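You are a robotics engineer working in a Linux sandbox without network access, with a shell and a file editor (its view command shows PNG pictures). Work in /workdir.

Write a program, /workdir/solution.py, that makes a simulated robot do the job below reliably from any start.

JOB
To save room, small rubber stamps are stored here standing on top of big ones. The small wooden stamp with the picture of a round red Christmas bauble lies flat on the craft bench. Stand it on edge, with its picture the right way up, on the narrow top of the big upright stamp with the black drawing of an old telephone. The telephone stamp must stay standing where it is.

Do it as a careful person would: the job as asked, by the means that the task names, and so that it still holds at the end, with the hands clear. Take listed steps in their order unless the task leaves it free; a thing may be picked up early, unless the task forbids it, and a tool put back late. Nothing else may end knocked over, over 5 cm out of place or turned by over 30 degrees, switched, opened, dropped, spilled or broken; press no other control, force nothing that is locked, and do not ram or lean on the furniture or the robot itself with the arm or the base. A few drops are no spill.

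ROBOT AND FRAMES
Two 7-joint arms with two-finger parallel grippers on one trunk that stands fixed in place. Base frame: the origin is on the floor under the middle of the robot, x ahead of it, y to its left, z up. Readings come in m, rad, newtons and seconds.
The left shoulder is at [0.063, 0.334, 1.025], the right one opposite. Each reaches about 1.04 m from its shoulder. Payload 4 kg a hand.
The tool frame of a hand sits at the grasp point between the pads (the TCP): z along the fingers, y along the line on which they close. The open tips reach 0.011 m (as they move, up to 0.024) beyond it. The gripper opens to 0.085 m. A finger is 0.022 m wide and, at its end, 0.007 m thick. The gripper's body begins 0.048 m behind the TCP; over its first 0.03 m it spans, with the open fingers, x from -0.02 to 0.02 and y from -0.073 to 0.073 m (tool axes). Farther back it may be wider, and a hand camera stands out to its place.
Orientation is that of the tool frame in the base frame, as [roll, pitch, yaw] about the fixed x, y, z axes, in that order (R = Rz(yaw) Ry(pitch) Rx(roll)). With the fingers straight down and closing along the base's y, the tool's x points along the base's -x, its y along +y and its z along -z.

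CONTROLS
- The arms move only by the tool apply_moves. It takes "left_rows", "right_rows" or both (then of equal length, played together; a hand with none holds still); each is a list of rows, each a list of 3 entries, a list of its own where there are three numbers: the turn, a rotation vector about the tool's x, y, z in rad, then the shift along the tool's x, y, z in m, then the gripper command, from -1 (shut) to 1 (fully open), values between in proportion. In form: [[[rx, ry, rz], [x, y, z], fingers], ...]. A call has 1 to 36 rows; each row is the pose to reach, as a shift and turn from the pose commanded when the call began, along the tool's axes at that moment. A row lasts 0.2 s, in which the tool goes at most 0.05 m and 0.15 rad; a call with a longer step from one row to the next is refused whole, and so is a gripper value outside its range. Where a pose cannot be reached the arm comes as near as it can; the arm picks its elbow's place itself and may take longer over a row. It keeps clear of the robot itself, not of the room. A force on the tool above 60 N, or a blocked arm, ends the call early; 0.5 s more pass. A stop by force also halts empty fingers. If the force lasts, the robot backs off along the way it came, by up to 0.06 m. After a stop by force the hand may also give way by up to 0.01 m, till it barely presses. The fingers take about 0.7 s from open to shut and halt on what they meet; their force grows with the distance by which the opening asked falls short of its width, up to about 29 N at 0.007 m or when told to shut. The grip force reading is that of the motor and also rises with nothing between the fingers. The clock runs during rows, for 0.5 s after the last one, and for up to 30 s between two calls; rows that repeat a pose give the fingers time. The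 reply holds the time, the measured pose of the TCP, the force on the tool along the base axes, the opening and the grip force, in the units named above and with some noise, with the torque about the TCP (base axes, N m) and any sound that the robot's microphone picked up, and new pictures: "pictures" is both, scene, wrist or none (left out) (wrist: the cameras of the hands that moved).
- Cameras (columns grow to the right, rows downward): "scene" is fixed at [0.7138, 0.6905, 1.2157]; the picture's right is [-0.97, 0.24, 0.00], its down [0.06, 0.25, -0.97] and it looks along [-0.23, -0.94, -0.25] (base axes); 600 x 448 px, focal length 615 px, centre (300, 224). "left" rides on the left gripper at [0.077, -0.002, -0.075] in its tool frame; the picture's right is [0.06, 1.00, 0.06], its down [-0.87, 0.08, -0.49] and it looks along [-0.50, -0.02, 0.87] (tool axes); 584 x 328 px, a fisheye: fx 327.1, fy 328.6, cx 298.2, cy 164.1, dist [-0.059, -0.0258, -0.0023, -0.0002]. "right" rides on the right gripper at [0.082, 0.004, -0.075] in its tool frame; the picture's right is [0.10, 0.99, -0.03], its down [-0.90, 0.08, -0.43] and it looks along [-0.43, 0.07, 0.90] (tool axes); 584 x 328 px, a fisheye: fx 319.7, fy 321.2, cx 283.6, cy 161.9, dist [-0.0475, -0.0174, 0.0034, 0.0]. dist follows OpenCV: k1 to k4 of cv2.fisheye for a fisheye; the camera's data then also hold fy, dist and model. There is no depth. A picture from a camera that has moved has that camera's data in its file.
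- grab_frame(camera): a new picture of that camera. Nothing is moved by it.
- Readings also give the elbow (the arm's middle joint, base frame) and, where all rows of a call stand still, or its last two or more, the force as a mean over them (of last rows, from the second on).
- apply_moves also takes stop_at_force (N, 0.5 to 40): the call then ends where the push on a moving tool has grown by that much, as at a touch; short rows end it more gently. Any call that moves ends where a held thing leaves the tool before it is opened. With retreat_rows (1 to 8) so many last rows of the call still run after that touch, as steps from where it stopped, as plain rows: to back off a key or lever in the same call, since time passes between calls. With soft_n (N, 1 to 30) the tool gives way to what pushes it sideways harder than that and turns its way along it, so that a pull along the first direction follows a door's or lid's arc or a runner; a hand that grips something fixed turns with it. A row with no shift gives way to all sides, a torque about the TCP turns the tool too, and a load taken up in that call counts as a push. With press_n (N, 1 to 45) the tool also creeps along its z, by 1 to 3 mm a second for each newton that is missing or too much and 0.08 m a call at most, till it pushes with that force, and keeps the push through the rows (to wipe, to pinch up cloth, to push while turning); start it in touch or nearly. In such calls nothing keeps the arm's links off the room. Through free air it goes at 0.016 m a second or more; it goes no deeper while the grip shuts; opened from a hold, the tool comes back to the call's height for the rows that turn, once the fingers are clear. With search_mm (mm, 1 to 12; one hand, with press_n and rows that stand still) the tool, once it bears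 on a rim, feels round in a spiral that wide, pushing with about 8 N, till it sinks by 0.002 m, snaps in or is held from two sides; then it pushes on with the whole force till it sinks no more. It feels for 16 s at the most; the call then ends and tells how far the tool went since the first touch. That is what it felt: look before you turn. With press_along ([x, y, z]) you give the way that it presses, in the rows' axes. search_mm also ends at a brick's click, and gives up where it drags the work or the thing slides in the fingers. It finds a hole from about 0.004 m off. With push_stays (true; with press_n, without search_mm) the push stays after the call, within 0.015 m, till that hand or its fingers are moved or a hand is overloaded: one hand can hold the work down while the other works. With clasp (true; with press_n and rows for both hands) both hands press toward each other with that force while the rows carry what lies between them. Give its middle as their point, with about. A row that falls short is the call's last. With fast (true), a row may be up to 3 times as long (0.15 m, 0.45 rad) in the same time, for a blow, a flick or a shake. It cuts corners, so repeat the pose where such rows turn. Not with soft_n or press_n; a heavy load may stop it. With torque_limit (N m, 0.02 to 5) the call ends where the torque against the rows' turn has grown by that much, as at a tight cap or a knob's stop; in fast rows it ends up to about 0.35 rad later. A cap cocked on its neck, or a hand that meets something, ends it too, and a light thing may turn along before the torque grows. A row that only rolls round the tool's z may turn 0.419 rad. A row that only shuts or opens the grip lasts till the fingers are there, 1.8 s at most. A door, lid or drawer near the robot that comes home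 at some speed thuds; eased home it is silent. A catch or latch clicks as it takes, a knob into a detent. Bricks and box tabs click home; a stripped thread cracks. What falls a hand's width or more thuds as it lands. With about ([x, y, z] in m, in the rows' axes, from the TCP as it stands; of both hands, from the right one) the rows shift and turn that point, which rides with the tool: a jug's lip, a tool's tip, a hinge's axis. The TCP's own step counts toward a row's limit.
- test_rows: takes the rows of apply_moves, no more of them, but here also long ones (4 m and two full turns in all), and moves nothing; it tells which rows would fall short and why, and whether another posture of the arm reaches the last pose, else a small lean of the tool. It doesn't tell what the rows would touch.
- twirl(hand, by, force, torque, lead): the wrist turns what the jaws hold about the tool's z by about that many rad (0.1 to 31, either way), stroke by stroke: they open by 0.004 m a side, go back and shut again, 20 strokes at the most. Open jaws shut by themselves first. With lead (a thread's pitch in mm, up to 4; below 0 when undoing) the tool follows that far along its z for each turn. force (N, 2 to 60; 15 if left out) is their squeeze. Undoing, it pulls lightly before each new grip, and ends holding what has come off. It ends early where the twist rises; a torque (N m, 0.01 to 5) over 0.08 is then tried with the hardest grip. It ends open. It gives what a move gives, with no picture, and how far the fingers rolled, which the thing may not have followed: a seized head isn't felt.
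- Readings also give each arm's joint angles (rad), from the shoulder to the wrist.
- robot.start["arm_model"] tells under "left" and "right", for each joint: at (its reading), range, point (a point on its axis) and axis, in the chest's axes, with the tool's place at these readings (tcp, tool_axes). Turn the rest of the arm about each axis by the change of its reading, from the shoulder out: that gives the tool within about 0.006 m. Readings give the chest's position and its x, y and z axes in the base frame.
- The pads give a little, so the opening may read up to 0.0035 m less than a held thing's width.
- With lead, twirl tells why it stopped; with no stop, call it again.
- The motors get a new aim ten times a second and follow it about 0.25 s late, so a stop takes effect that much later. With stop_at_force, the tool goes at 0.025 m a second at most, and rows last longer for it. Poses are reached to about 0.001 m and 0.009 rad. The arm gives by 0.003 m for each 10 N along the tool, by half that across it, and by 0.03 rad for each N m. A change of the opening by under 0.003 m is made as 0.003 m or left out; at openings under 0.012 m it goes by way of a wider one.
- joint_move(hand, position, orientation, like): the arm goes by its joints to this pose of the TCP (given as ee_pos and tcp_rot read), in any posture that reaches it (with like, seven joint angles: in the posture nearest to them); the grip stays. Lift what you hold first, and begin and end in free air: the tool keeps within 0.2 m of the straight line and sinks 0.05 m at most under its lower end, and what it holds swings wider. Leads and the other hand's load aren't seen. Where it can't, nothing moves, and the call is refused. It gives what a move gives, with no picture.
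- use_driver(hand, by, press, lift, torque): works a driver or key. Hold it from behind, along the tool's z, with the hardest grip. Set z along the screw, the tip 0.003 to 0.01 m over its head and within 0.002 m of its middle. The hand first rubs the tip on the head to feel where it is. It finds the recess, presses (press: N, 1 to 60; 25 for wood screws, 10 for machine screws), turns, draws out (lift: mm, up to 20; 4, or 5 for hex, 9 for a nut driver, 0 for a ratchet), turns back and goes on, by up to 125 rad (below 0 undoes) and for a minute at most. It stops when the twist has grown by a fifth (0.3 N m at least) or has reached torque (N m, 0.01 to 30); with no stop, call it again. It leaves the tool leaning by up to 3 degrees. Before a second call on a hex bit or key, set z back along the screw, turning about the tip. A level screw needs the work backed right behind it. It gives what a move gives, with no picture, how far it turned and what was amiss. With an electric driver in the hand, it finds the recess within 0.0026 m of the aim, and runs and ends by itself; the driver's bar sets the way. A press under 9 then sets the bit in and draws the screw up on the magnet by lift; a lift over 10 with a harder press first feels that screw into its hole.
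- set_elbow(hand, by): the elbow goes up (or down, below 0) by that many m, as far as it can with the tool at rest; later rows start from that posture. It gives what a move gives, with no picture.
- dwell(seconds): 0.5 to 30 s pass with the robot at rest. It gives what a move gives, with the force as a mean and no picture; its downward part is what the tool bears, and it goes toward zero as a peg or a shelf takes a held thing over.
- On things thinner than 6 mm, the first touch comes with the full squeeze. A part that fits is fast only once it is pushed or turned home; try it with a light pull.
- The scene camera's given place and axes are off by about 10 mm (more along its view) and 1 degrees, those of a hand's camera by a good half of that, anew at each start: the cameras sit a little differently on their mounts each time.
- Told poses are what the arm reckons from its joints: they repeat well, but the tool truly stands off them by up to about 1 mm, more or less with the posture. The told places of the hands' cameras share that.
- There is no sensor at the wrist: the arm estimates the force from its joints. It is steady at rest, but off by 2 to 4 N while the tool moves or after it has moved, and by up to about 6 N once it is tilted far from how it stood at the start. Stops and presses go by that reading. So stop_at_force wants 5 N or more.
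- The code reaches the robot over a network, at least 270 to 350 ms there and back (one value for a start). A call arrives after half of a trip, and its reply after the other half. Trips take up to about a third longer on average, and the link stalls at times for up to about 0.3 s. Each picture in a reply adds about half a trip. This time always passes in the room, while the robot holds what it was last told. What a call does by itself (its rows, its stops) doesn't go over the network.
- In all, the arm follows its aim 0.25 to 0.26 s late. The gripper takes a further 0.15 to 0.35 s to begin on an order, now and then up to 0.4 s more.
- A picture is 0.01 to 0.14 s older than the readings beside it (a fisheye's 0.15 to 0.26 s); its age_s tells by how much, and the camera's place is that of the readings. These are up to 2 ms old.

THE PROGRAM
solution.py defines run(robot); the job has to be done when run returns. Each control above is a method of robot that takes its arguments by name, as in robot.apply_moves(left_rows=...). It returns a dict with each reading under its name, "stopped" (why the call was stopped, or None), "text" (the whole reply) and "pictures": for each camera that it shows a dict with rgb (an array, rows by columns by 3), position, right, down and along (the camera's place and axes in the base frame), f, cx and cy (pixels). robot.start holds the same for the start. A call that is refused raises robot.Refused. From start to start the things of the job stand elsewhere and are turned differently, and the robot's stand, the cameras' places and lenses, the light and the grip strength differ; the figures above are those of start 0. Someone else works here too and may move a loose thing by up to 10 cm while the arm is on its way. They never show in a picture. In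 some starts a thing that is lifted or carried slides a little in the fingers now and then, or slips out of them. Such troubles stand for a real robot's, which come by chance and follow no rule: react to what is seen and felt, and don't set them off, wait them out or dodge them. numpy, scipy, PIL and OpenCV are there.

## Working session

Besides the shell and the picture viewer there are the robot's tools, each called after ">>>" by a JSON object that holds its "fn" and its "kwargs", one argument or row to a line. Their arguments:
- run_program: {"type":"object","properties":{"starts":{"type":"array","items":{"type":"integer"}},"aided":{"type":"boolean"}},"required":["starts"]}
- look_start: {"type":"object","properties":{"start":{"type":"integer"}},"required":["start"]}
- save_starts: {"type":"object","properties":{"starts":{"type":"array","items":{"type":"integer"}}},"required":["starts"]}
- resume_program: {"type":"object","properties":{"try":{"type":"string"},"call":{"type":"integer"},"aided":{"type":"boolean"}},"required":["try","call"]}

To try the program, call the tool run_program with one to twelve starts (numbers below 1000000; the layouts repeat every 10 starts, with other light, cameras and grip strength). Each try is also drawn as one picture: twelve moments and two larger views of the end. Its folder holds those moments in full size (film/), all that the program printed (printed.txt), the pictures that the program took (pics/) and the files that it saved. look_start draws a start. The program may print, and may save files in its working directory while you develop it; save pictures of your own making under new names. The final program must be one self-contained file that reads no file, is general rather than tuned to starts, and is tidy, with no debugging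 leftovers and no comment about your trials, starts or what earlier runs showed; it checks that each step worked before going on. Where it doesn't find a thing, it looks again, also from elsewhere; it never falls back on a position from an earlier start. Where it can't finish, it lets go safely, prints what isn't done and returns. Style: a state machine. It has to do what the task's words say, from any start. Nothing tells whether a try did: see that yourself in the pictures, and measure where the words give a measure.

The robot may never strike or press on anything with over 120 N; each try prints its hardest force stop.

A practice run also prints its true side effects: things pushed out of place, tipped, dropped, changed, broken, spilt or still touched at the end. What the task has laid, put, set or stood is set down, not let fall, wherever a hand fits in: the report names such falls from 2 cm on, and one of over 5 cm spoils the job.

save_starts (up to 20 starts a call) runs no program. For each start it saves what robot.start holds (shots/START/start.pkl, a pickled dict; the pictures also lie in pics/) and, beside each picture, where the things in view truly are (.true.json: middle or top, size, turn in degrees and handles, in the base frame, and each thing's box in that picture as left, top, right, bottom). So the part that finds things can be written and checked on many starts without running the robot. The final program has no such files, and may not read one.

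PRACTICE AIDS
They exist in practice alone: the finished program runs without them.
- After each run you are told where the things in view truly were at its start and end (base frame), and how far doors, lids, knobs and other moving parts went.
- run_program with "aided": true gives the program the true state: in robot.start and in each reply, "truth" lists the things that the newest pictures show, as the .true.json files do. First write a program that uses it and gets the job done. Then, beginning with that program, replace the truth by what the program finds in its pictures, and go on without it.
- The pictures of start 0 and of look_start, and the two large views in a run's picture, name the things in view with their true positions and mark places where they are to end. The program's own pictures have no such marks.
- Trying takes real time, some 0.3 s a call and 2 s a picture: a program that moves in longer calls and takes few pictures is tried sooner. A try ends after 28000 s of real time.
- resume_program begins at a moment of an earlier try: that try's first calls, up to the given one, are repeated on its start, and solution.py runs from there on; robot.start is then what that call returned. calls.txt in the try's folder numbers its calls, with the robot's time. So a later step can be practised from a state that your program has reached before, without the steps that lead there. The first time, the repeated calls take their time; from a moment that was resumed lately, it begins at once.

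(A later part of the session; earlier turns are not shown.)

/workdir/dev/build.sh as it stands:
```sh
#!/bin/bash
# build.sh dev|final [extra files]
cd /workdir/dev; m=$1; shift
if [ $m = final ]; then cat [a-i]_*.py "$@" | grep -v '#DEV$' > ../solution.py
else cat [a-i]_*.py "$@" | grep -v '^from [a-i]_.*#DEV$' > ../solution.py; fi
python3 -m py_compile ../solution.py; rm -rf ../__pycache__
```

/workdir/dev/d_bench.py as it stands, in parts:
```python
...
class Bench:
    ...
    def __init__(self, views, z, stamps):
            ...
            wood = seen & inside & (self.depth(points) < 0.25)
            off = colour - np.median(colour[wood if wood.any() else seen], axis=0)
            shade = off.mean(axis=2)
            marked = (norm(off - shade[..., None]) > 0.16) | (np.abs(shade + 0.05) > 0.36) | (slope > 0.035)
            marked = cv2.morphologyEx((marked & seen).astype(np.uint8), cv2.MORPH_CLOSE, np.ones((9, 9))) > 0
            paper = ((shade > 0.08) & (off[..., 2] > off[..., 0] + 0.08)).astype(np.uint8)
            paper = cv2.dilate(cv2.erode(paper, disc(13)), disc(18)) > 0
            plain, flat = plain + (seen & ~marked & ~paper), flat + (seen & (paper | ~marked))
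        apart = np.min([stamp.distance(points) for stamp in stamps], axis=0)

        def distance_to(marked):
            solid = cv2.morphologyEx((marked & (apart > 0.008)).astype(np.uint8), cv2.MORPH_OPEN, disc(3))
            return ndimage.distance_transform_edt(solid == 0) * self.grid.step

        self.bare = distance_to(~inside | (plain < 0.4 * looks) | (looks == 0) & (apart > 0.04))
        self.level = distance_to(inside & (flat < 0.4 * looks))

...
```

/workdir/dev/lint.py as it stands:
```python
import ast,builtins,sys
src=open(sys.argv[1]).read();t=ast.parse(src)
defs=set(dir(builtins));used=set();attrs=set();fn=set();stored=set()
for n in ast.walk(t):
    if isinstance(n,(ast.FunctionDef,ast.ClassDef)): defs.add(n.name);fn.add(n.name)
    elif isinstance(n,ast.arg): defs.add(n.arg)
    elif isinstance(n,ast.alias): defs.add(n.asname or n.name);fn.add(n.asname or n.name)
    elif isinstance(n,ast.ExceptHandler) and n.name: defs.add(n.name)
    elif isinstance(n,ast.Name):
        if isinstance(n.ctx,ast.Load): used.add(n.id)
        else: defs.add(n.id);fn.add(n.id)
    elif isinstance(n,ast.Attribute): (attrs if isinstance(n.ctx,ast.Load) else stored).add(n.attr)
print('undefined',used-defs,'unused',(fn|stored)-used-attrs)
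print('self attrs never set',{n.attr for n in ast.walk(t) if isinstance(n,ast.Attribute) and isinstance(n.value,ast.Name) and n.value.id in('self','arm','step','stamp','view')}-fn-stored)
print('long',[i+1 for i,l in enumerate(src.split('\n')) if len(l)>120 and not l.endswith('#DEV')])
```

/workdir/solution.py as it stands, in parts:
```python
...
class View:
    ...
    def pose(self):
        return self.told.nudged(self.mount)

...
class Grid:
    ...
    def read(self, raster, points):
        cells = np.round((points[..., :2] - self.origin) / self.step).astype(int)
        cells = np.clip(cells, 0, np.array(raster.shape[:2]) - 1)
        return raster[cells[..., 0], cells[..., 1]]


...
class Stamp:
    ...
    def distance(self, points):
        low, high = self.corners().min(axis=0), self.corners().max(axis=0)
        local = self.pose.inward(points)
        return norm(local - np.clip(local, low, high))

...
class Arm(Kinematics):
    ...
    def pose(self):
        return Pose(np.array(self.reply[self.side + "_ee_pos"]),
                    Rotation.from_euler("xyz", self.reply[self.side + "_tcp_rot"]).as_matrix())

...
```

View /workdir/m1.png

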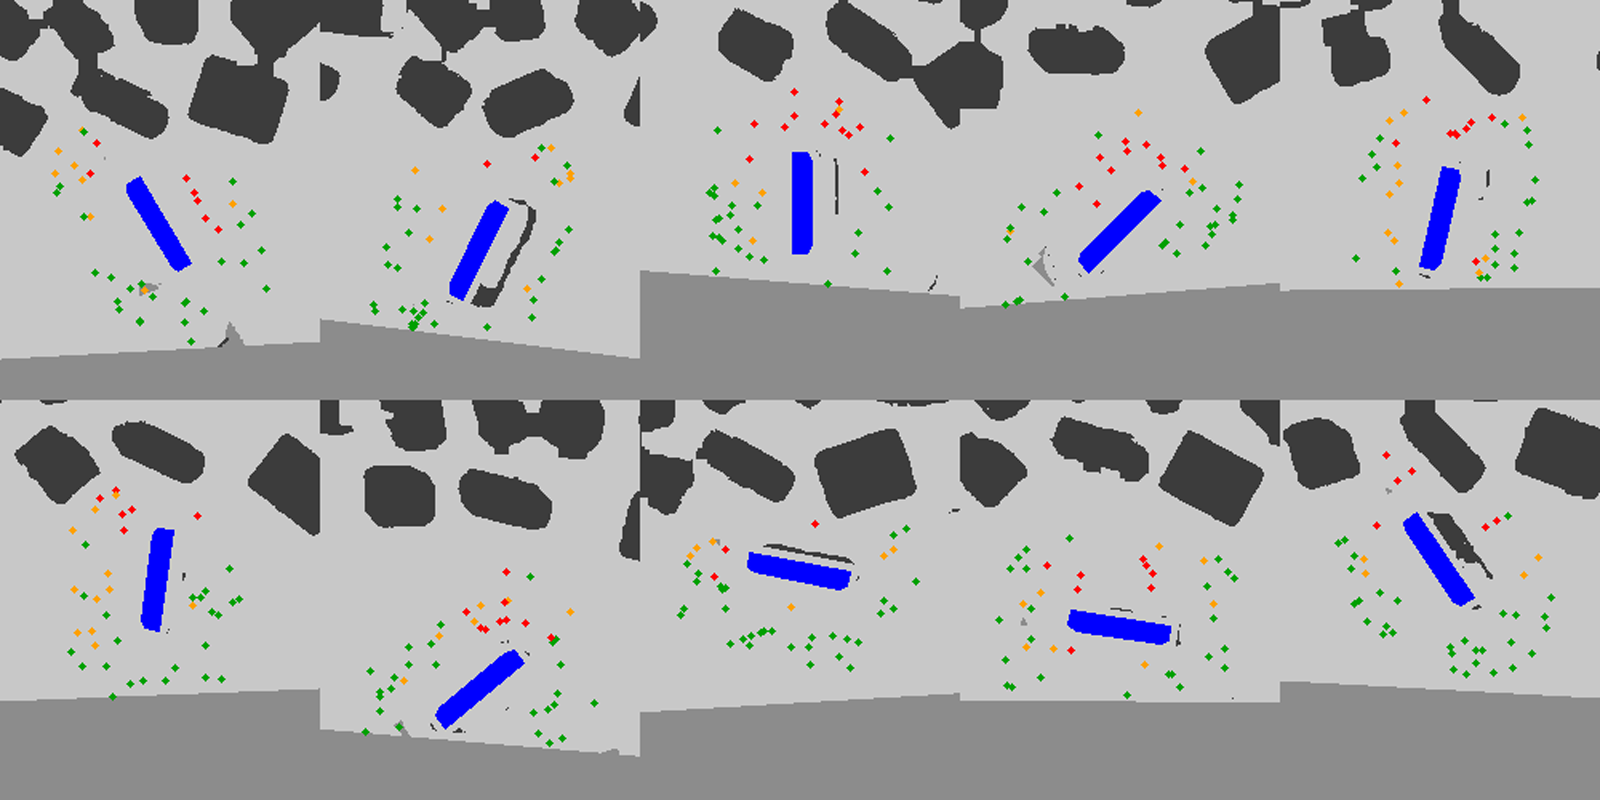

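```bash
cd /workdir/dev && python3 - <<'EOF'
s=open('d_bench.py').read()
s=s.replace('''        apart = np.min([stamp.distance(points) for stamp in stamps], axis=0)
''','''        apart = np.min([stamp.distance(points) for stamp in stamps], axis=0)
        in_shadow = np.any([stamp.distance(points) < stamp.pose.p[2] - z for stamp in stamps], axis=0) & (apart < 0.045)
''').replace("(marked & (apart > 0.008))","(marked & ~in_shadow)")
open('d_bench.py','w').write(s)
EOF
./build.sh dev; python3 lint.py ../solution.py; df -h /workdir | tail -1; du -sh ../runs
```

```text
undefined set() unused {'__matmul__', '_'}
self attrs never set set()
long []
/dev/vda        252G  2.5G   79G   4% /
1.1G	../runs
```

>>> {"fn": "run_program", "kwargs": {
  "starts": [31,32,33,34,35,36,37,38,39,40,41,42]
}}

```text
start 31: the program ran to its end; ended at 182 s after 76 calls; force stops 0; side effects: none; picture: runs/009_start31/film.png
truly, at the start (base frame, m): bauble stamp middle [0.705, -0.175, 0.862], turned -78.0 degrees; telephone stamp middle [0.687, 0.124, 0.893], turned -26.0 degrees
truly, at the end (base frame, m): bauble stamp middle [0.688, 0.125, 0.964], turned -26.0 degrees; telephone stamp middle [0.687, 0.124, 0.893], turned -26.0 degrees; greeting stamp middle [0.864, 0.061, 0.862], turned -66.0 degrees; ink pad middle [0.865, -0.122, 0.858], turned -114.0 degrees; leaf stamp middle [0.881, 0.178, 0.862], turned -126.0 degrees; snowflake stamp middle [0.97, -0.039, 0.862], turned -39.0 degrees; star stamp middle [0.975, 0.076, 0.862], turned -80.0 degrees; blank card middle [0.802, -0.3, 0.851], turned -90.0 degrees; ink pad lid middle [0.955, -0.173, 0.857], turned -109.0 degrees; daisy stamp middle [0.976, 0.162, 0.862], turned -51.0 degrees
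Done: the bauble stamp stands upright on the telephone stamp.

start 32: the program ran to its end; ended at 226 s after 98 calls; force stops 0; side effects: none; picture: runs/009_start32/film.png
truly, at the start (base frame, m): bauble stamp middle [0.797, -0.199, 0.873], turned -94.0 degrees; telephone stamp middle [0.745, 0.109, 0.904], turned -180.0 degrees
truly, at the end (base frame, m): bauble stamp middle [0.743, 0.114, 0.975], turned -1.0 degrees; telephone stamp middle [0.745, 0.109, 0.904], turned -180.0 degrees; ink pad middle [0.899, -0.097, 0.869], turned -54.0 degrees; greeting stamp middle [0.938, 0.025, 0.873], turned -124.0 degrees; leaf stamp middle [0.938, 0.162, 0.873], turned -29.0 degrees; snowflake stamp middle [1.037, -0.048, 0.873], turned -122.0 degrees; star stamp middle [1.041, 0.051, 0.873], turned -100.0 degrees; blank card middle [0.866, -0.315, 0.862], turned -136.0 degrees; ink pad lid middle [1.026, -0.166, 0.867], turned -114.0 degrees; daisy stamp middle [1.061, 0.157, 0.873], turned -68.0 degrees; let it snow stamp middle [1.15, -0.081, 0.877], turned -96.0 degrees
Setback: stopped in row 5 (right hand): the held thing left the tool; the commanded pose is now the measured one
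Done: the bauble stamp stands upright on the telephone stamp.

start 33: the program ran to its end; ended at 260 s after 118 calls; force stops 0; side effects: none; picture: runs/009_start33/film.png
truly, at the start (base frame, m): bauble stamp middle [0.809, -0.065, 0.866], turned -96.0 degrees; telephone stamp middle [0.711, 0.159, 0.897], turned -45.0 degrees
truly, at the end (base frame, m): bauble stamp middle [0.711, 0.159, 0.968], turned -46.0 degrees; telephone stamp middle [0.711, 0.159, 0.897], turned -45.0 degrees; ink pad middle [0.928, -0.014, 0.862], turned -61.0 degrees; greeting stamp middle [0.931, 0.21, 0.866], turned -91.0 degrees; leaf stamp middle [0.896, 0.343, 0.866], turned -91.0 degrees
Setback: stopped in row 12 (right hand): the held thing left the tool; the commanded pose is now the measured one
Setback: stopped in row 14 (right hand): the held thing left the tool; the commanded pose is now the measured one
Done: the bauble stamp stands upright on the telephone stamp.

start 34: the program ran to its end; ended at 160 s after 74 calls; force stops 0; side effects: none; picture: runs/009_start34/film.png
truly, at the start (base frame, m): bauble stamp middle [0.823, -0.082, 0.873], turned -103.0 degrees; telephone stamp middle [0.726, 0.212, 0.904], turned 167.0 degrees
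truly, at the end (base frame, m): bauble stamp middle [0.726, 0.217, 0.975], turned -13.0 degrees; telephone stamp middle [0.726, 0.212, 0.904], turned 167.0 degrees; greeting stamp middle [0.924, 0.162, 0.873], turned -135.0 degrees; ink pad middle [0.934, -0.046, 0.869], turned -107.0 degrees; leaf stamp middle [0.927, 0.317, 0.873], turned -73.0 degrees; star stamp middle [1.03, 0.198, 0.873], turned -159.0 degrees; snowflake stamp middle [1.051, 0.081, 0.873], turned -112.0 degrees; blank card middle [0.912, -0.217, 0.862], turned -76.0 degrees; ink pad lid middle [1.048, -0.05, 0.867], turned -91.0 degrees; daisy stamp middle [1.026, 0.295, 0.873], turned -119.0 degrees
Done: the bauble stamp stands upright on the telephone stamp.

start 35: the program ran to its end; ended at 217 s after 98 calls; force stops 0; side effects: none; picture: runs/009_start35/film.png
truly, at the start (base frame, m): bauble stamp middle [0.825, -0.123, 0.868], turned -77.0 degrees; telephone stamp middle [0.774, 0.151, 0.899], turned -8.0 degrees
truly, at the end (base frame, m): bauble stamp middle [0.774, 0.151, 0.97], turned -8.0 degrees; telephone stamp middle [0.774, 0.151, 0.899], turned -8.0 degrees; ink pad middle [0.892, -0.028, 0.864], turned -128.0 degrees; greeting stamp middle [0.931, 0.147, 0.868], turned -115.0 degrees; leaf stamp middle [0.912, 0.27, 0.868], turned -50.0 degrees; ink pad lid middle [1.049, -0.054, 0.863], turned -93.0 degrees; snowflake stamp middle [1.053, 0.078, 0.868], turned -72.0 degrees; blank card middle [0.955, -0.208, 0.857], turned -89.0 degrees; star stamp middle [1.037, 0.161, 0.868], turned -134.0 degrees; daisy stamp middle [1.035, 0.28, 0.868], turned -77.0 degrees
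Setback: stopped in row 6 (right hand): the held thing left the tool; the commanded pose is now the measured one
Done: the bauble stamp stands upright on the telephone stamp.

start 36: the program ran to its end; ended at 166 s after 76 calls; force stops 0; side effects: none; picture: runs/009_start36/film.png
truly, at the start (base frame, m): bauble stamp middle [0.726, -0.206, 0.878], turned -110.0 degrees; telephone stamp middle [0.639, 0.079, 0.909], turned -50.0 degrees
truly, at the end (base frame, m): bauble stamp middle [0.639, 0.079, 0.98], turned -49.0 degrees; telephone stamp middle [0.639, 0.079, 0.909], turned -50.0 degrees; greeting stamp middle [0.869, 0.043, 0.878], turned -105.0 degrees; ink pad middle [0.831, -0.161, 0.874], turned -102.0 degrees; leaf stamp middle [0.874, 0.172, 0.878], turned -89.0 degrees
Done: the bauble stamp stands upright on the telephone stamp.

start 37: the program ran to its end; ended at 215 s after 101 calls; force stops 0; side effects: none; picture: runs/009_start37/film.png
truly, at the start (base frame, m): bauble stamp middle [0.814, -0.038, 0.882], turned -77.0 degrees; telephone stamp middle [0.785, 0.161, 0.912], turned 79.0 degrees
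truly, at the end (base frame, m): bauble stamp middle [0.79, 0.161, 0.983], turned -102.0 degrees; telephone stamp middle [0.785, 0.161, 0.912], turned 79.0 degrees; greeting stamp middle [0.911, 0.221, 0.882], turned -119.0 degrees; ink pad middle [0.906, 0.077, 0.878], turned -72.0 degrees; leaf stamp middle [0.899, 0.336, 0.882], turned -122.0 degrees; lamp head middle [0.774, -0.712, 1.063], turned to 0.0 degrees (shut -80.0, open 20.0); star stamp middle [1.013, 0.258, 0.882], turned -138.0 degrees; snowflake stamp middle [1.031, 0.142, 0.882], turned -69.0 degrees; daisy stamp middle [0.999, 0.352, 0.882], turned -76.0 degrees; stamp brush middle [0.889, 0.498, 0.887], turned -88.0 degrees
truly, parts that move: lamp head turns from -80 (shut) to 20 (open) degrees: 0 at the start, 0 to 0 on the way, 0 at the end
Done: the bauble stamp stands upright on the telephone stamp.

start 38: the program ran to its end; ended at 162 s after 73 calls; force stops 0; side effects: none; picture: runs/009_start38/film.png
truly, at the start (base frame, m): bauble stamp middle [0.802, -0.168, 0.863], turned -110.0 degrees; telephone stamp middle [0.714, 0.051, 0.894], turned 81.0 degrees
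truly, at the end (base frame, m): bauble stamp middle [0.719, 0.05, 0.965], turned -99.0 degrees; telephone stamp middle [0.714, 0.051, 0.894], turned 81.0 degrees; greeting stamp middle [0.929, 0.072, 0.863], turned -106.0 degrees; ink pad middle [0.899, -0.063, 0.859], turned -119.0 degrees; leaf stamp middle [0.907, 0.215, 0.863], turned -134.0 degrees
Done: the bauble stamp stands upright on the telephone stamp.

start 39: the program ran to its end; ended at 1439 s after 593 calls; force stops 0; side effects: none; picture: runs/009_start39/film.png
truly, at the start (base frame, m): bauble stamp middle [0.787, -0.221, 0.863], turned -103.0 degrees; telephone stamp middle [0.798, 0.022, 0.894], turned 34.0 degrees
truly, at the end (base frame, m): bauble stamp middle [0.798, 0.022, 0.965], turned 34.0 degrees; telephone stamp middle [0.798, 0.022, 0.894], turned 34.0 degrees; blank card middle [0.898, -0.3, 0.853], turned -91.0 degrees; small card middle [0.932, -0.442, 0.853], turned -96.0 degrees; ink dauber middle [0.979, -0.507, 0.882], turned -71.0 degrees; powdered card middle [0.903, -0.641, 0.853], turned -88.0 degrees; ink pad middle [0.937, -0.14, 0.859], turned -106.0 degrees
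Setback: stopped in row 11 (left hand): the held thing left the tool; the commanded pose is now the measured one
Setback: stopped in row 8 (left hand): the held thing left the tool; the commanded pose is now the measured one
Setback: the small stamp can't be made out between the fingers
Setback: the small stamp can't be made out between the fingers
Setback: the small stamp can't be made out between the fingers
Setback: stopped in row 4 (left hand): the held thing left the tool; the commanded pose is now the measured one
Setback: the small stamp can't be made out between the fingers
Setback: the small stamp can't be made out between the fingers
Setback: the small stamp can't be made out between the fingers
Setback: the small stamp can't be made out between the fingers
Setback: the small stamp can't be made out between the fingers
Setback: the small stamp can't be made out between the fingers
Setback: the small stamp can't be made out between the fingers
Setback: the small stamp can't be made out between the fingers
Setback: the small stamp can't be made out between the fingers
Setback: the small stamp was not found
Setback: the upright telephone stamp was not found
Not done: the bauble stamp was not stood on the telephone stamp (the upright telephone stamp was not found).

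start 40: the program ran to its end; ended at 217 s after 101 calls; force stops 0; side effects: none; picture: runs/009_start40/film.png
truly, at the start (base frame, m): bauble stamp middle [0.754, -0.077, 0.875], turned -80.0 degrees; telephone stamp middle [0.718, 0.132, 0.906], turned 31.0 degrees
truly, at the end (base frame, m): bauble stamp middle [0.721, 0.127, 0.977], turned -149.0 degrees; telephone stamp middle [0.718, 0.132, 0.906], turned 31.0 degrees; leaf stamp middle [0.845, 0.311, 0.875], turned -123.0 degrees; greeting stamp middle [0.862, 0.171, 0.875], turned -115.0 degrees; lamp head middle [0.709, -0.739, 1.056], turned to 0.0 degrees (shut -80.0, open 20.0); stamp brush middle [0.818, 0.479, 0.88], turned -51.0 degrees; star stamp middle [0.952, 0.22, 0.875], turned -57.0 degrees; ink pad middle [0.872, 0.03, 0.871], turned -108.0 degrees; daisy stamp middle [0.965, 0.321, 0.875], turned -47.0 degrees; snowflake stamp middle [0.977, 0.117, 0.875], turned -94.0 degrees; button stamp middle [0.974, 0.455, 0.879], turned 11.0 degrees
truly, parts that move: lamp head turns from -80 (shut) to 20 (open) degrees: 0 at the start, 0 to 0 on the way, 0 at the end
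Done: the bauble stamp stands upright on the telephone stamp.

start 41: the program ran to its end; ended at 182 s after 76 calls; force stops 0; side effects: none; picture: runs/009_start41/film.png
truly, at the start (base frame, m): bauble stamp middle [0.705, -0.175, 0.862], turned -78.0 degrees; telephone stamp middle [0.687, 0.124, 0.893], turned -26.0 degrees
truly, at the end (base frame, m): bauble stamp middle [0.688, 0.125, 0.964], turned -24.0 degrees; telephone stamp middle [0.687, 0.124, 0.893], turned -26.0 degrees; greeting stamp middle [0.864, 0.061, 0.862], turned -66.0 degrees; ink pad middle [0.865, -0.122, 0.858], turned -114.0 degrees; leaf stamp middle [0.881, 0.178, 0.862], turned -126.0 degrees; snowflake stamp middle [0.97, -0.039, 0.862], turned -39.0 degrees; star stamp middle [0.975, 0.076, 0.862], turned -80.0 degrees; blank card middle [0.802, -0.3, 0.851], turned -90.0 degrees; ink pad lid middle [0.955, -0.173, 0.857], turned -109.0 degrees; daisy stamp middle [0.976, 0.162, 0.862], turned -51.0 degrees
Done: the bauble stamp stands upright on the telephone stamp.

start 42: the program ran to its end; ended at 165 s after 75 calls; force stops 0; side effects: none; picture: runs/009_start42/film.png
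truly, at the start (base frame, m): bauble stamp middle [0.797, -0.199, 0.873], turned -94.0 degrees; telephone stamp middle [0.745, 0.109, 0.904], turned -180.0 degrees
truly, at the end (base frame, m): bauble stamp middle [0.744, 0.116, 0.975], turned -1.0 degrees; telephone stamp middle [0.745, 0.109, 0.904], turned -180.0 degrees; ink pad middle [0.899, -0.097, 0.869], turned -54.0 degrees; greeting stamp middle [0.938, 0.025, 0.873], turned -124.0 degrees; leaf stamp middle [0.938, 0.162, 0.873], turned -29.0 degrees; snowflake stamp middle [1.037, -0.048, 0.873], turned -122.0 degrees; star stamp middle [1.041, 0.051, 0.873], turned -100.0 degrees; blank card middle [0.866, -0.315, 0.862], turned -136.0 degrees; ink pad lid middle [1.026, -0.166, 0.867], turned -114.0 degrees; daisy stamp middle [1.061, 0.157, 0.873], turned -68.0 degrees; let it snow stamp middle [1.15, -0.081, 0.877], turned -96.0 degrees
Done: the bauble stamp stands upright on the telephone stamp.
```

>>> {"fn": "run_program", "kwargs": {
  "starts": [43,44,45,46,47,48,49,50,51,52,53,54]
}}

```text
start 43: the program ran to its end; ended at 220 s after 105 calls; force stops 0; side effects: none; picture: runs/010_start43/film.png
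truly, at the start (base frame, m): bauble stamp middle [0.809, -0.065, 0.866], turned -96.0 degrees; telephone stamp middle [0.711, 0.159, 0.897], turned -45.0 degrees
truly, at the end (base frame, m): bauble stamp middle [0.711, 0.16, 0.968], turned -45.0 degrees; telephone stamp middle [0.711, 0.159, 0.897], turned -45.0 degrees; lamp head middle [0.8, -0.725, 1.048], turned to 0.0 degrees (shut -80.0, open 20.0); ink pad middle [0.928, -0.014, 0.862], turned -61.0 degrees; greeting stamp middle [0.931, 0.21, 0.866], turned -91.0 degrees; leaf stamp middle [0.896, 0.343, 0.866], turned -91.0 degrees
truly, parts that move: lamp head turns from -80 (shut) to 20 (open) degrees: 0 at the start, 0 to 0 on the way, 0 at the end
Done: the bauble stamp stands upright on the telephone stamp.

start 44: the program ran to its end; ended at 157 s after 74 calls; force stops 0; side effects: none; picture: runs/010_start44/film.png
truly, at the start (base frame, m): bauble stamp middle [0.823, -0.082, 0.873], turned -103.0 degrees; telephone stamp middle [0.726, 0.212, 0.904], turned 167.0 degrees
truly, at the end (base frame, m): bauble stamp middle [0.726, 0.217, 0.975], turned -13.0 degrees; telephone stamp middle [0.726, 0.212, 0.904], turned 167.0 degrees; greeting stamp middle [0.924, 0.162, 0.873], turned -135.0 degrees; ink pad middle [0.934, -0.046, 0.869], turned -107.0 degrees; leaf stamp middle [0.927, 0.317, 0.873], turned -73.0 degrees; star stamp middle [1.03, 0.198, 0.873], turned -159.0 degrees; snowflake stamp middle [1.051, 0.081, 0.873], turned -112.0 degrees; blank card middle [0.912, -0.217, 0.862], turned -76.0 degrees; ink pad lid middle [1.048, -0.05, 0.867], turned -91.0 degrees; daisy stamp middle [1.026, 0.295, 0.873], turned -119.0 degrees
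Done: the bauble stamp stands upright on the telephone stamp.

start 45: the program ran to its end; ended at 162 s after 75 calls; force stops 0; side effects: none; picture: runs/010_start45/film.png
truly, at the start (base frame, m): bauble stamp middle [0.825, -0.123, 0.868], turned -77.0 degrees; telephone stamp middle [0.774, 0.151, 0.899], turned -8.0 degrees
truly, at the end (base frame, m): bauble stamp middle [0.774, 0.152, 0.97], turned -9.0 degrees; telephone stamp middle [0.774, 0.151, 0.899], turned -8.0 degrees; ink pad middle [0.892, -0.028, 0.864], turned -128.0 degrees; greeting stamp middle [0.931, 0.147, 0.868], turned -115.0 degrees; blank card middle [0.955, -0.208, 0.857], turned -89.0 degrees; ink pad lid middle [1.049, -0.054, 0.863], turned -93.0 degrees; snowflake stamp middle [1.053, 0.078, 0.868], turned -72.0 degrees; leaf stamp middle [0.912, 0.27, 0.868], turned -50.0 degrees; star stamp middle [1.037, 0.161, 0.868], turned -134.0 degrees; daisy stamp middle [1.035, 0.28, 0.868], turned -77.0 degrees; let it snow stamp middle [1.158, 0.057, 0.872], turned -88.0 degrees
Done: the bauble stamp stands upright on the telephone stamp.

start 46: the program ran to its end; ended at 390 s after 184 calls; force stops 0; side effects: none; picture: runs/010_start46/film.png
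truly, at the start (base frame, m): bauble stamp middle [0.726, -0.206, 0.878], turned -110.0 degrees; telephone stamp middle [0.639, 0.079, 0.909], turned -50.0 degrees
truly, at the end (base frame, m): bauble stamp middle [0.639, 0.079, 0.98], turned -50.0 degrees; telephone stamp middle [0.639, 0.079, 0.909], turned -50.0 degrees; greeting stamp middle [0.869, 0.043, 0.878], turned -105.0 degrees; ink pad middle [0.831, -0.161, 0.874], turned -102.0 degrees; lamp head middle [0.588, -0.853, 1.06], turned to 0.0 degrees (shut -80.0, open 20.0); leaf stamp middle [0.874, 0.172, 0.878], turned -89.0 degrees; small card middle [0.82, -0.518, 0.867], turned -113.0 degrees
truly, parts that move: lamp head turns from -80 (shut) to 20 (open) degrees: 0 at the start, 0 to 0 on the way, 0 at the end
Setback: stopped in row 21 (right hand): the held thing left the tool; the commanded pose is now the measured one
Setback: stopped in row 4 (right hand): the held thing left the tool; the commanded pose is now the measured one
Setback: stopped in row 16 (right hand): the held thing left the tool; the commanded pose is now the measured one
Done: the bauble stamp stands upright on the telephone stamp.

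start 47: the program ran to its end; ended at 235 s after 102 calls; force stops 0; side effects: none; picture: runs/010_start47/film.png
truly, at the start (base frame, m): bauble stamp middle [0.814, -0.038, 0.882], turned -77.0 degrees; telephone stamp middle [0.785, 0.161, 0.912], turned 79.0 degrees
truly, at the end (base frame, m): bauble stamp middle [0.791, 0.16, 0.983], turned -102.0 degrees; telephone stamp middle [0.785, 0.161, 0.912], turned 79.0 degrees; greeting stamp middle [0.911, 0.221, 0.882], turned -119.0 degrees; ink pad middle [0.906, 0.077, 0.878], turned -72.0 degrees; leaf stamp middle [0.899, 0.336, 0.882], turned -122.0 degrees; lamp head middle [0.774, -0.712, 1.063], turned to 0.0 degrees (shut -80.0, open 20.0); star stamp middle [1.013, 0.258, 0.882], turned -138.0 degrees; snowflake stamp middle [1.031, 0.142, 0.882], turned -69.0 degrees; daisy stamp middle [0.999, 0.352, 0.882], turned -76.0 degrees; stamp brush middle [0.889, 0.498, 0.887], turned -88.0 degrees
truly, parts that move: lamp head turns from -80 (shut) to 20 (open) degrees: 0 at the start, 0 to 0 on the way, 0 at the end
Done: the bauble stamp stands upright on the telephone stamp.

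start 48: the program ran to its end; ended at 159 s after 73 calls; force stops 0; side effects: none; picture: runs/010_start48/film.png
truly, at the start (base frame, m): bauble stamp middle [0.802, -0.168, 0.863], turned -110.0 degrees; telephone stamp middle [0.714, 0.05, 0.894], turned 81.0 degrees
truly, at the end (base frame, m): bauble stamp middle [0.72, 0.05, 0.965], turned -99.0 degrees; telephone stamp middle [0.714, 0.05, 0.894], turned 81.0 degrees; greeting stamp middle [0.929, 0.072, 0.863], turned -106.0 degrees; ink pad middle [0.899, -0.063, 0.859], turned -119.0 degrees; leaf stamp middle [0.907, 0.215, 0.863], turned -134.0 degrees
Done: the bauble stamp stands upright on the telephone stamp.

start 49: the program ran to its end; ended at 223 s after 101 calls; force stops 0; side effects: none; picture: runs/010_start49/film.png
truly, at the start (base frame, m): bauble stamp middle [0.787, -0.221, 0.863], turned -103.0 degrees; telephone stamp middle [0.798, 0.022, 0.894], turned 34.0 degrees
truly, at the end (base frame, m): bauble stamp middle [0.802, 0.017, 0.965], turned -147.0 degrees; telephone stamp middle [0.798, 0.022, 0.894], turned 34.0 degrees; leaf stamp middle [0.927, 0.164, 0.863], turned -72.0 degrees; greeting stamp middle [0.933, 0.015, 0.863], turned -136.0 degrees; stamp brush middle [0.952, 0.34, 0.868], turned -67.0 degrees; star stamp middle [1.03, 0.048, 0.863], turned -111.0 degrees; daisy stamp middle [1.044, 0.141, 0.863], turned -89.0 degrees; ink pad middle [0.931, -0.139, 0.859], turned -110.0 degrees; snowflake stamp middle [1.043, -0.041, 0.863], turned -86.0 degrees; button stamp middle [1.083, 0.286, 0.867], turned 5.0 degrees
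Done: the bauble stamp stands upright on the telephone stamp.

start 50: the program ran to its end; ended at 282 s after 122 calls; force stops 0; side effects: none; picture: runs/010_start50/film.png
truly, at the start (base frame, m): bauble stamp middle [0.754, -0.077, 0.875], turned -80.0 degrees; telephone stamp middle [0.718, 0.132, 0.906], turned 31.0 degrees
truly, at the end (base frame, m): bauble stamp middle [0.722, 0.128, 0.977], turned -149.0 degrees; telephone stamp middle [0.718, 0.132, 0.906], turned 31.0 degrees; leaf stamp middle [0.845, 0.311, 0.875], turned -123.0 degrees; greeting stamp middle [0.862, 0.171, 0.875], turned -115.0 degrees; lamp head middle [0.709, -0.739, 1.056], turned to 0.0 degrees (shut -80.0, open 20.0); stamp brush middle [0.818, 0.479, 0.88], turned -51.0 degrees; star stamp middle [0.952, 0.22, 0.875], turned -57.0 degrees; ink pad middle [0.872, 0.03, 0.871], turned -108.0 degrees; daisy stamp middle [0.965, 0.321, 0.875], turned -47.0 degrees; snowflake stamp middle [0.977, 0.117, 0.875], turned -94.0 degrees; button stamp middle [0.974, 0.455, 0.879], turned 11.0 degrees
truly, parts that move: lamp head turns from -80 (shut) to 20 (open) degrees: 0 at the start, 0 to 0 on the way, 0 at the end
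Setback: stopped in row 4 (left hand): the held thing left the tool; the commanded pose is now the measured one
Done: the bauble stamp stands upright on the telephone stamp.

start 51: the program ran to its end; ended at 174 s after 75 calls; force stops 0; side effects: none; picture: runs/010_start51/film.png
truly, at the start (base frame, m): bauble stamp middle [0.705, -0.175, 0.862], turned -78.0 degrees; telephone stamp middle [0.687, 0.124, 0.893], turned -26.0 degrees; lamp head middle [0.557, -0.83, 1.044], turned to 0.0 degrees (shut -80.0, open 20.0)
truly, at the end (base frame, m): bauble stamp middle [0.687, 0.124, 0.964], turned -25.0 degrees; telephone stamp middle [0.687, 0.124, 0.893], turned -26.0 degrees; greeting stamp middle [0.864, 0.061, 0.862], turned -66.0 degrees; ink pad middle [0.865, -0.122, 0.858], turned -114.0 degrees; leaf stamp middle [0.881, 0.178, 0.862], turned -126.0 degrees; snowflake stamp middle [0.97, -0.039, 0.862], turned -39.0 degrees; star stamp middle [0.975, 0.076, 0.862], turned -80.0 degrees; blank card middle [0.802, -0.3, 0.851], turned -90.0 degrees; daisy stamp middle [0.976, 0.162, 0.862], turned -51.0 degrees; ink pad lid middle [0.955, -0.173, 0.857], turned -109.0 degrees
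truly, parts that move: lamp head turns from -80 (shut) to 20 (open) degrees: 0 at the start, 0 to 0 on the way, 0 at the end
Done: the bauble stamp stands upright on the telephone stamp.

start 52: the program ran to its end; ended at 173 s after 77 calls; force stops 0; side effects: none; picture: runs/010_start52/film.png
truly, at the start (base frame, m): bauble stamp middle [0.797, -0.199, 0.873], turned -94.0 degrees; telephone stamp middle [0.745, 0.109, 0.904], turned -180.0 degrees
truly, at the end (base frame, m): bauble stamp middle [0.746, 0.111, 0.975], turned 0.0 degrees; telephone stamp middle [0.745, 0.109, 0.904], turned -180.0 degrees; ink pad middle [0.899, -0.097, 0.869], turned -54.0 degrees; greeting stamp middle [0.938, 0.025, 0.873], turned -124.0 degrees; leaf stamp middle [0.938, 0.162, 0.873], turned -29.0 degrees; snowflake stamp middle [1.037, -0.048, 0.873], turned -122.0 degrees; star stamp middle [1.041, 0.051, 0.873], turned -100.0 degrees; blank card middle [0.866, -0.315, 0.862], turned -136.0 degrees; ink pad lid middle [1.026, -0.166, 0.867], turned -114.0 degrees; daisy stamp middle [1.061, 0.157, 0.873], turned -68.0 degrees
Setback: stopped in row 5 (right hand): the held thing left the tool; the commanded pose is now the measured one
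Done: the bauble stamp stands upright on the telephone stamp.

start 53: the program ran to its end; ended at 214 s after 100 calls; force stops 0; side effects: none; picture: runs/010_start53/film.png
truly, at the start (base frame, m): bauble stamp middle [0.809, -0.065, 0.866], turned -96.0 degrees; telephone stamp middle [0.711, 0.159, 0.897], turned -45.0 degrees
truly, at the end (base frame, m): bauble stamp middle [0.711, 0.158, 0.968], turned -45.0 degrees; telephone stamp middle [0.711, 0.159, 0.897], turned -45.0 degrees; ink pad middle [0.928, -0.014, 0.862], turned -61.0 degrees; lamp head middle [0.8, -0.725, 1.048], turned to 0.0 degrees (shut -80.0, open 20.0); greeting stamp middle [0.931, 0.21, 0.866], turned -91.0 degrees; leaf stamp middle [0.896, 0.343, 0.866], turned -91.0 degrees; blank card middle [0.917, -0.168, 0.855], turned -51.0 degrees
truly, parts that move: lamp head turns from -80 (shut) to 20 (open) degrees: 0 at the start, 0 to 0 on the way, 0 at the end
Setback: stopped in row 19 (right hand): the held thing left the tool; the commanded pose is now the measured one
Done: the bauble stamp stands upright on the telephone stamp.

start 54: the program ran to its end; ended at 155 s after 74 calls; force stops 0; side effects: none; picture: runs/010_start54/film.png
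truly, at the start (base frame, m): bauble stamp middle [0.823, -0.082, 0.873], turned -103.0 degrees; telephone stamp middle [0.726, 0.212, 0.904], turned 167.0 degrees
truly, at the end (base frame, m): bauble stamp middle [0.726, 0.218, 0.975], turned -13.0 degrees; telephone stamp middle [0.726, 0.212, 0.904], turned 167.0 degrees; greeting stamp middle [0.924, 0.162, 0.873], turned -135.0 degrees; ink pad middle [0.934, -0.046, 0.869], turned -107.0 degrees; leaf stamp middle [0.927, 0.317, 0.873], turned -73.0 degrees; star stamp middle [1.03, 0.198, 0.873], turned -159.0 degrees; snowflake stamp middle [1.051, 0.081, 0.873], turned -112.0 degrees; blank card middle [0.912, -0.217, 0.862], turned -76.0 degrees; ink pad lid middle [1.048, -0.05, 0.867], turned -91.0 degrees; daisy stamp middle [1.026, 0.295, 0.873], turned -119.0 degrees
Done: the bauble stamp stands upright on the telephone stamp.
```

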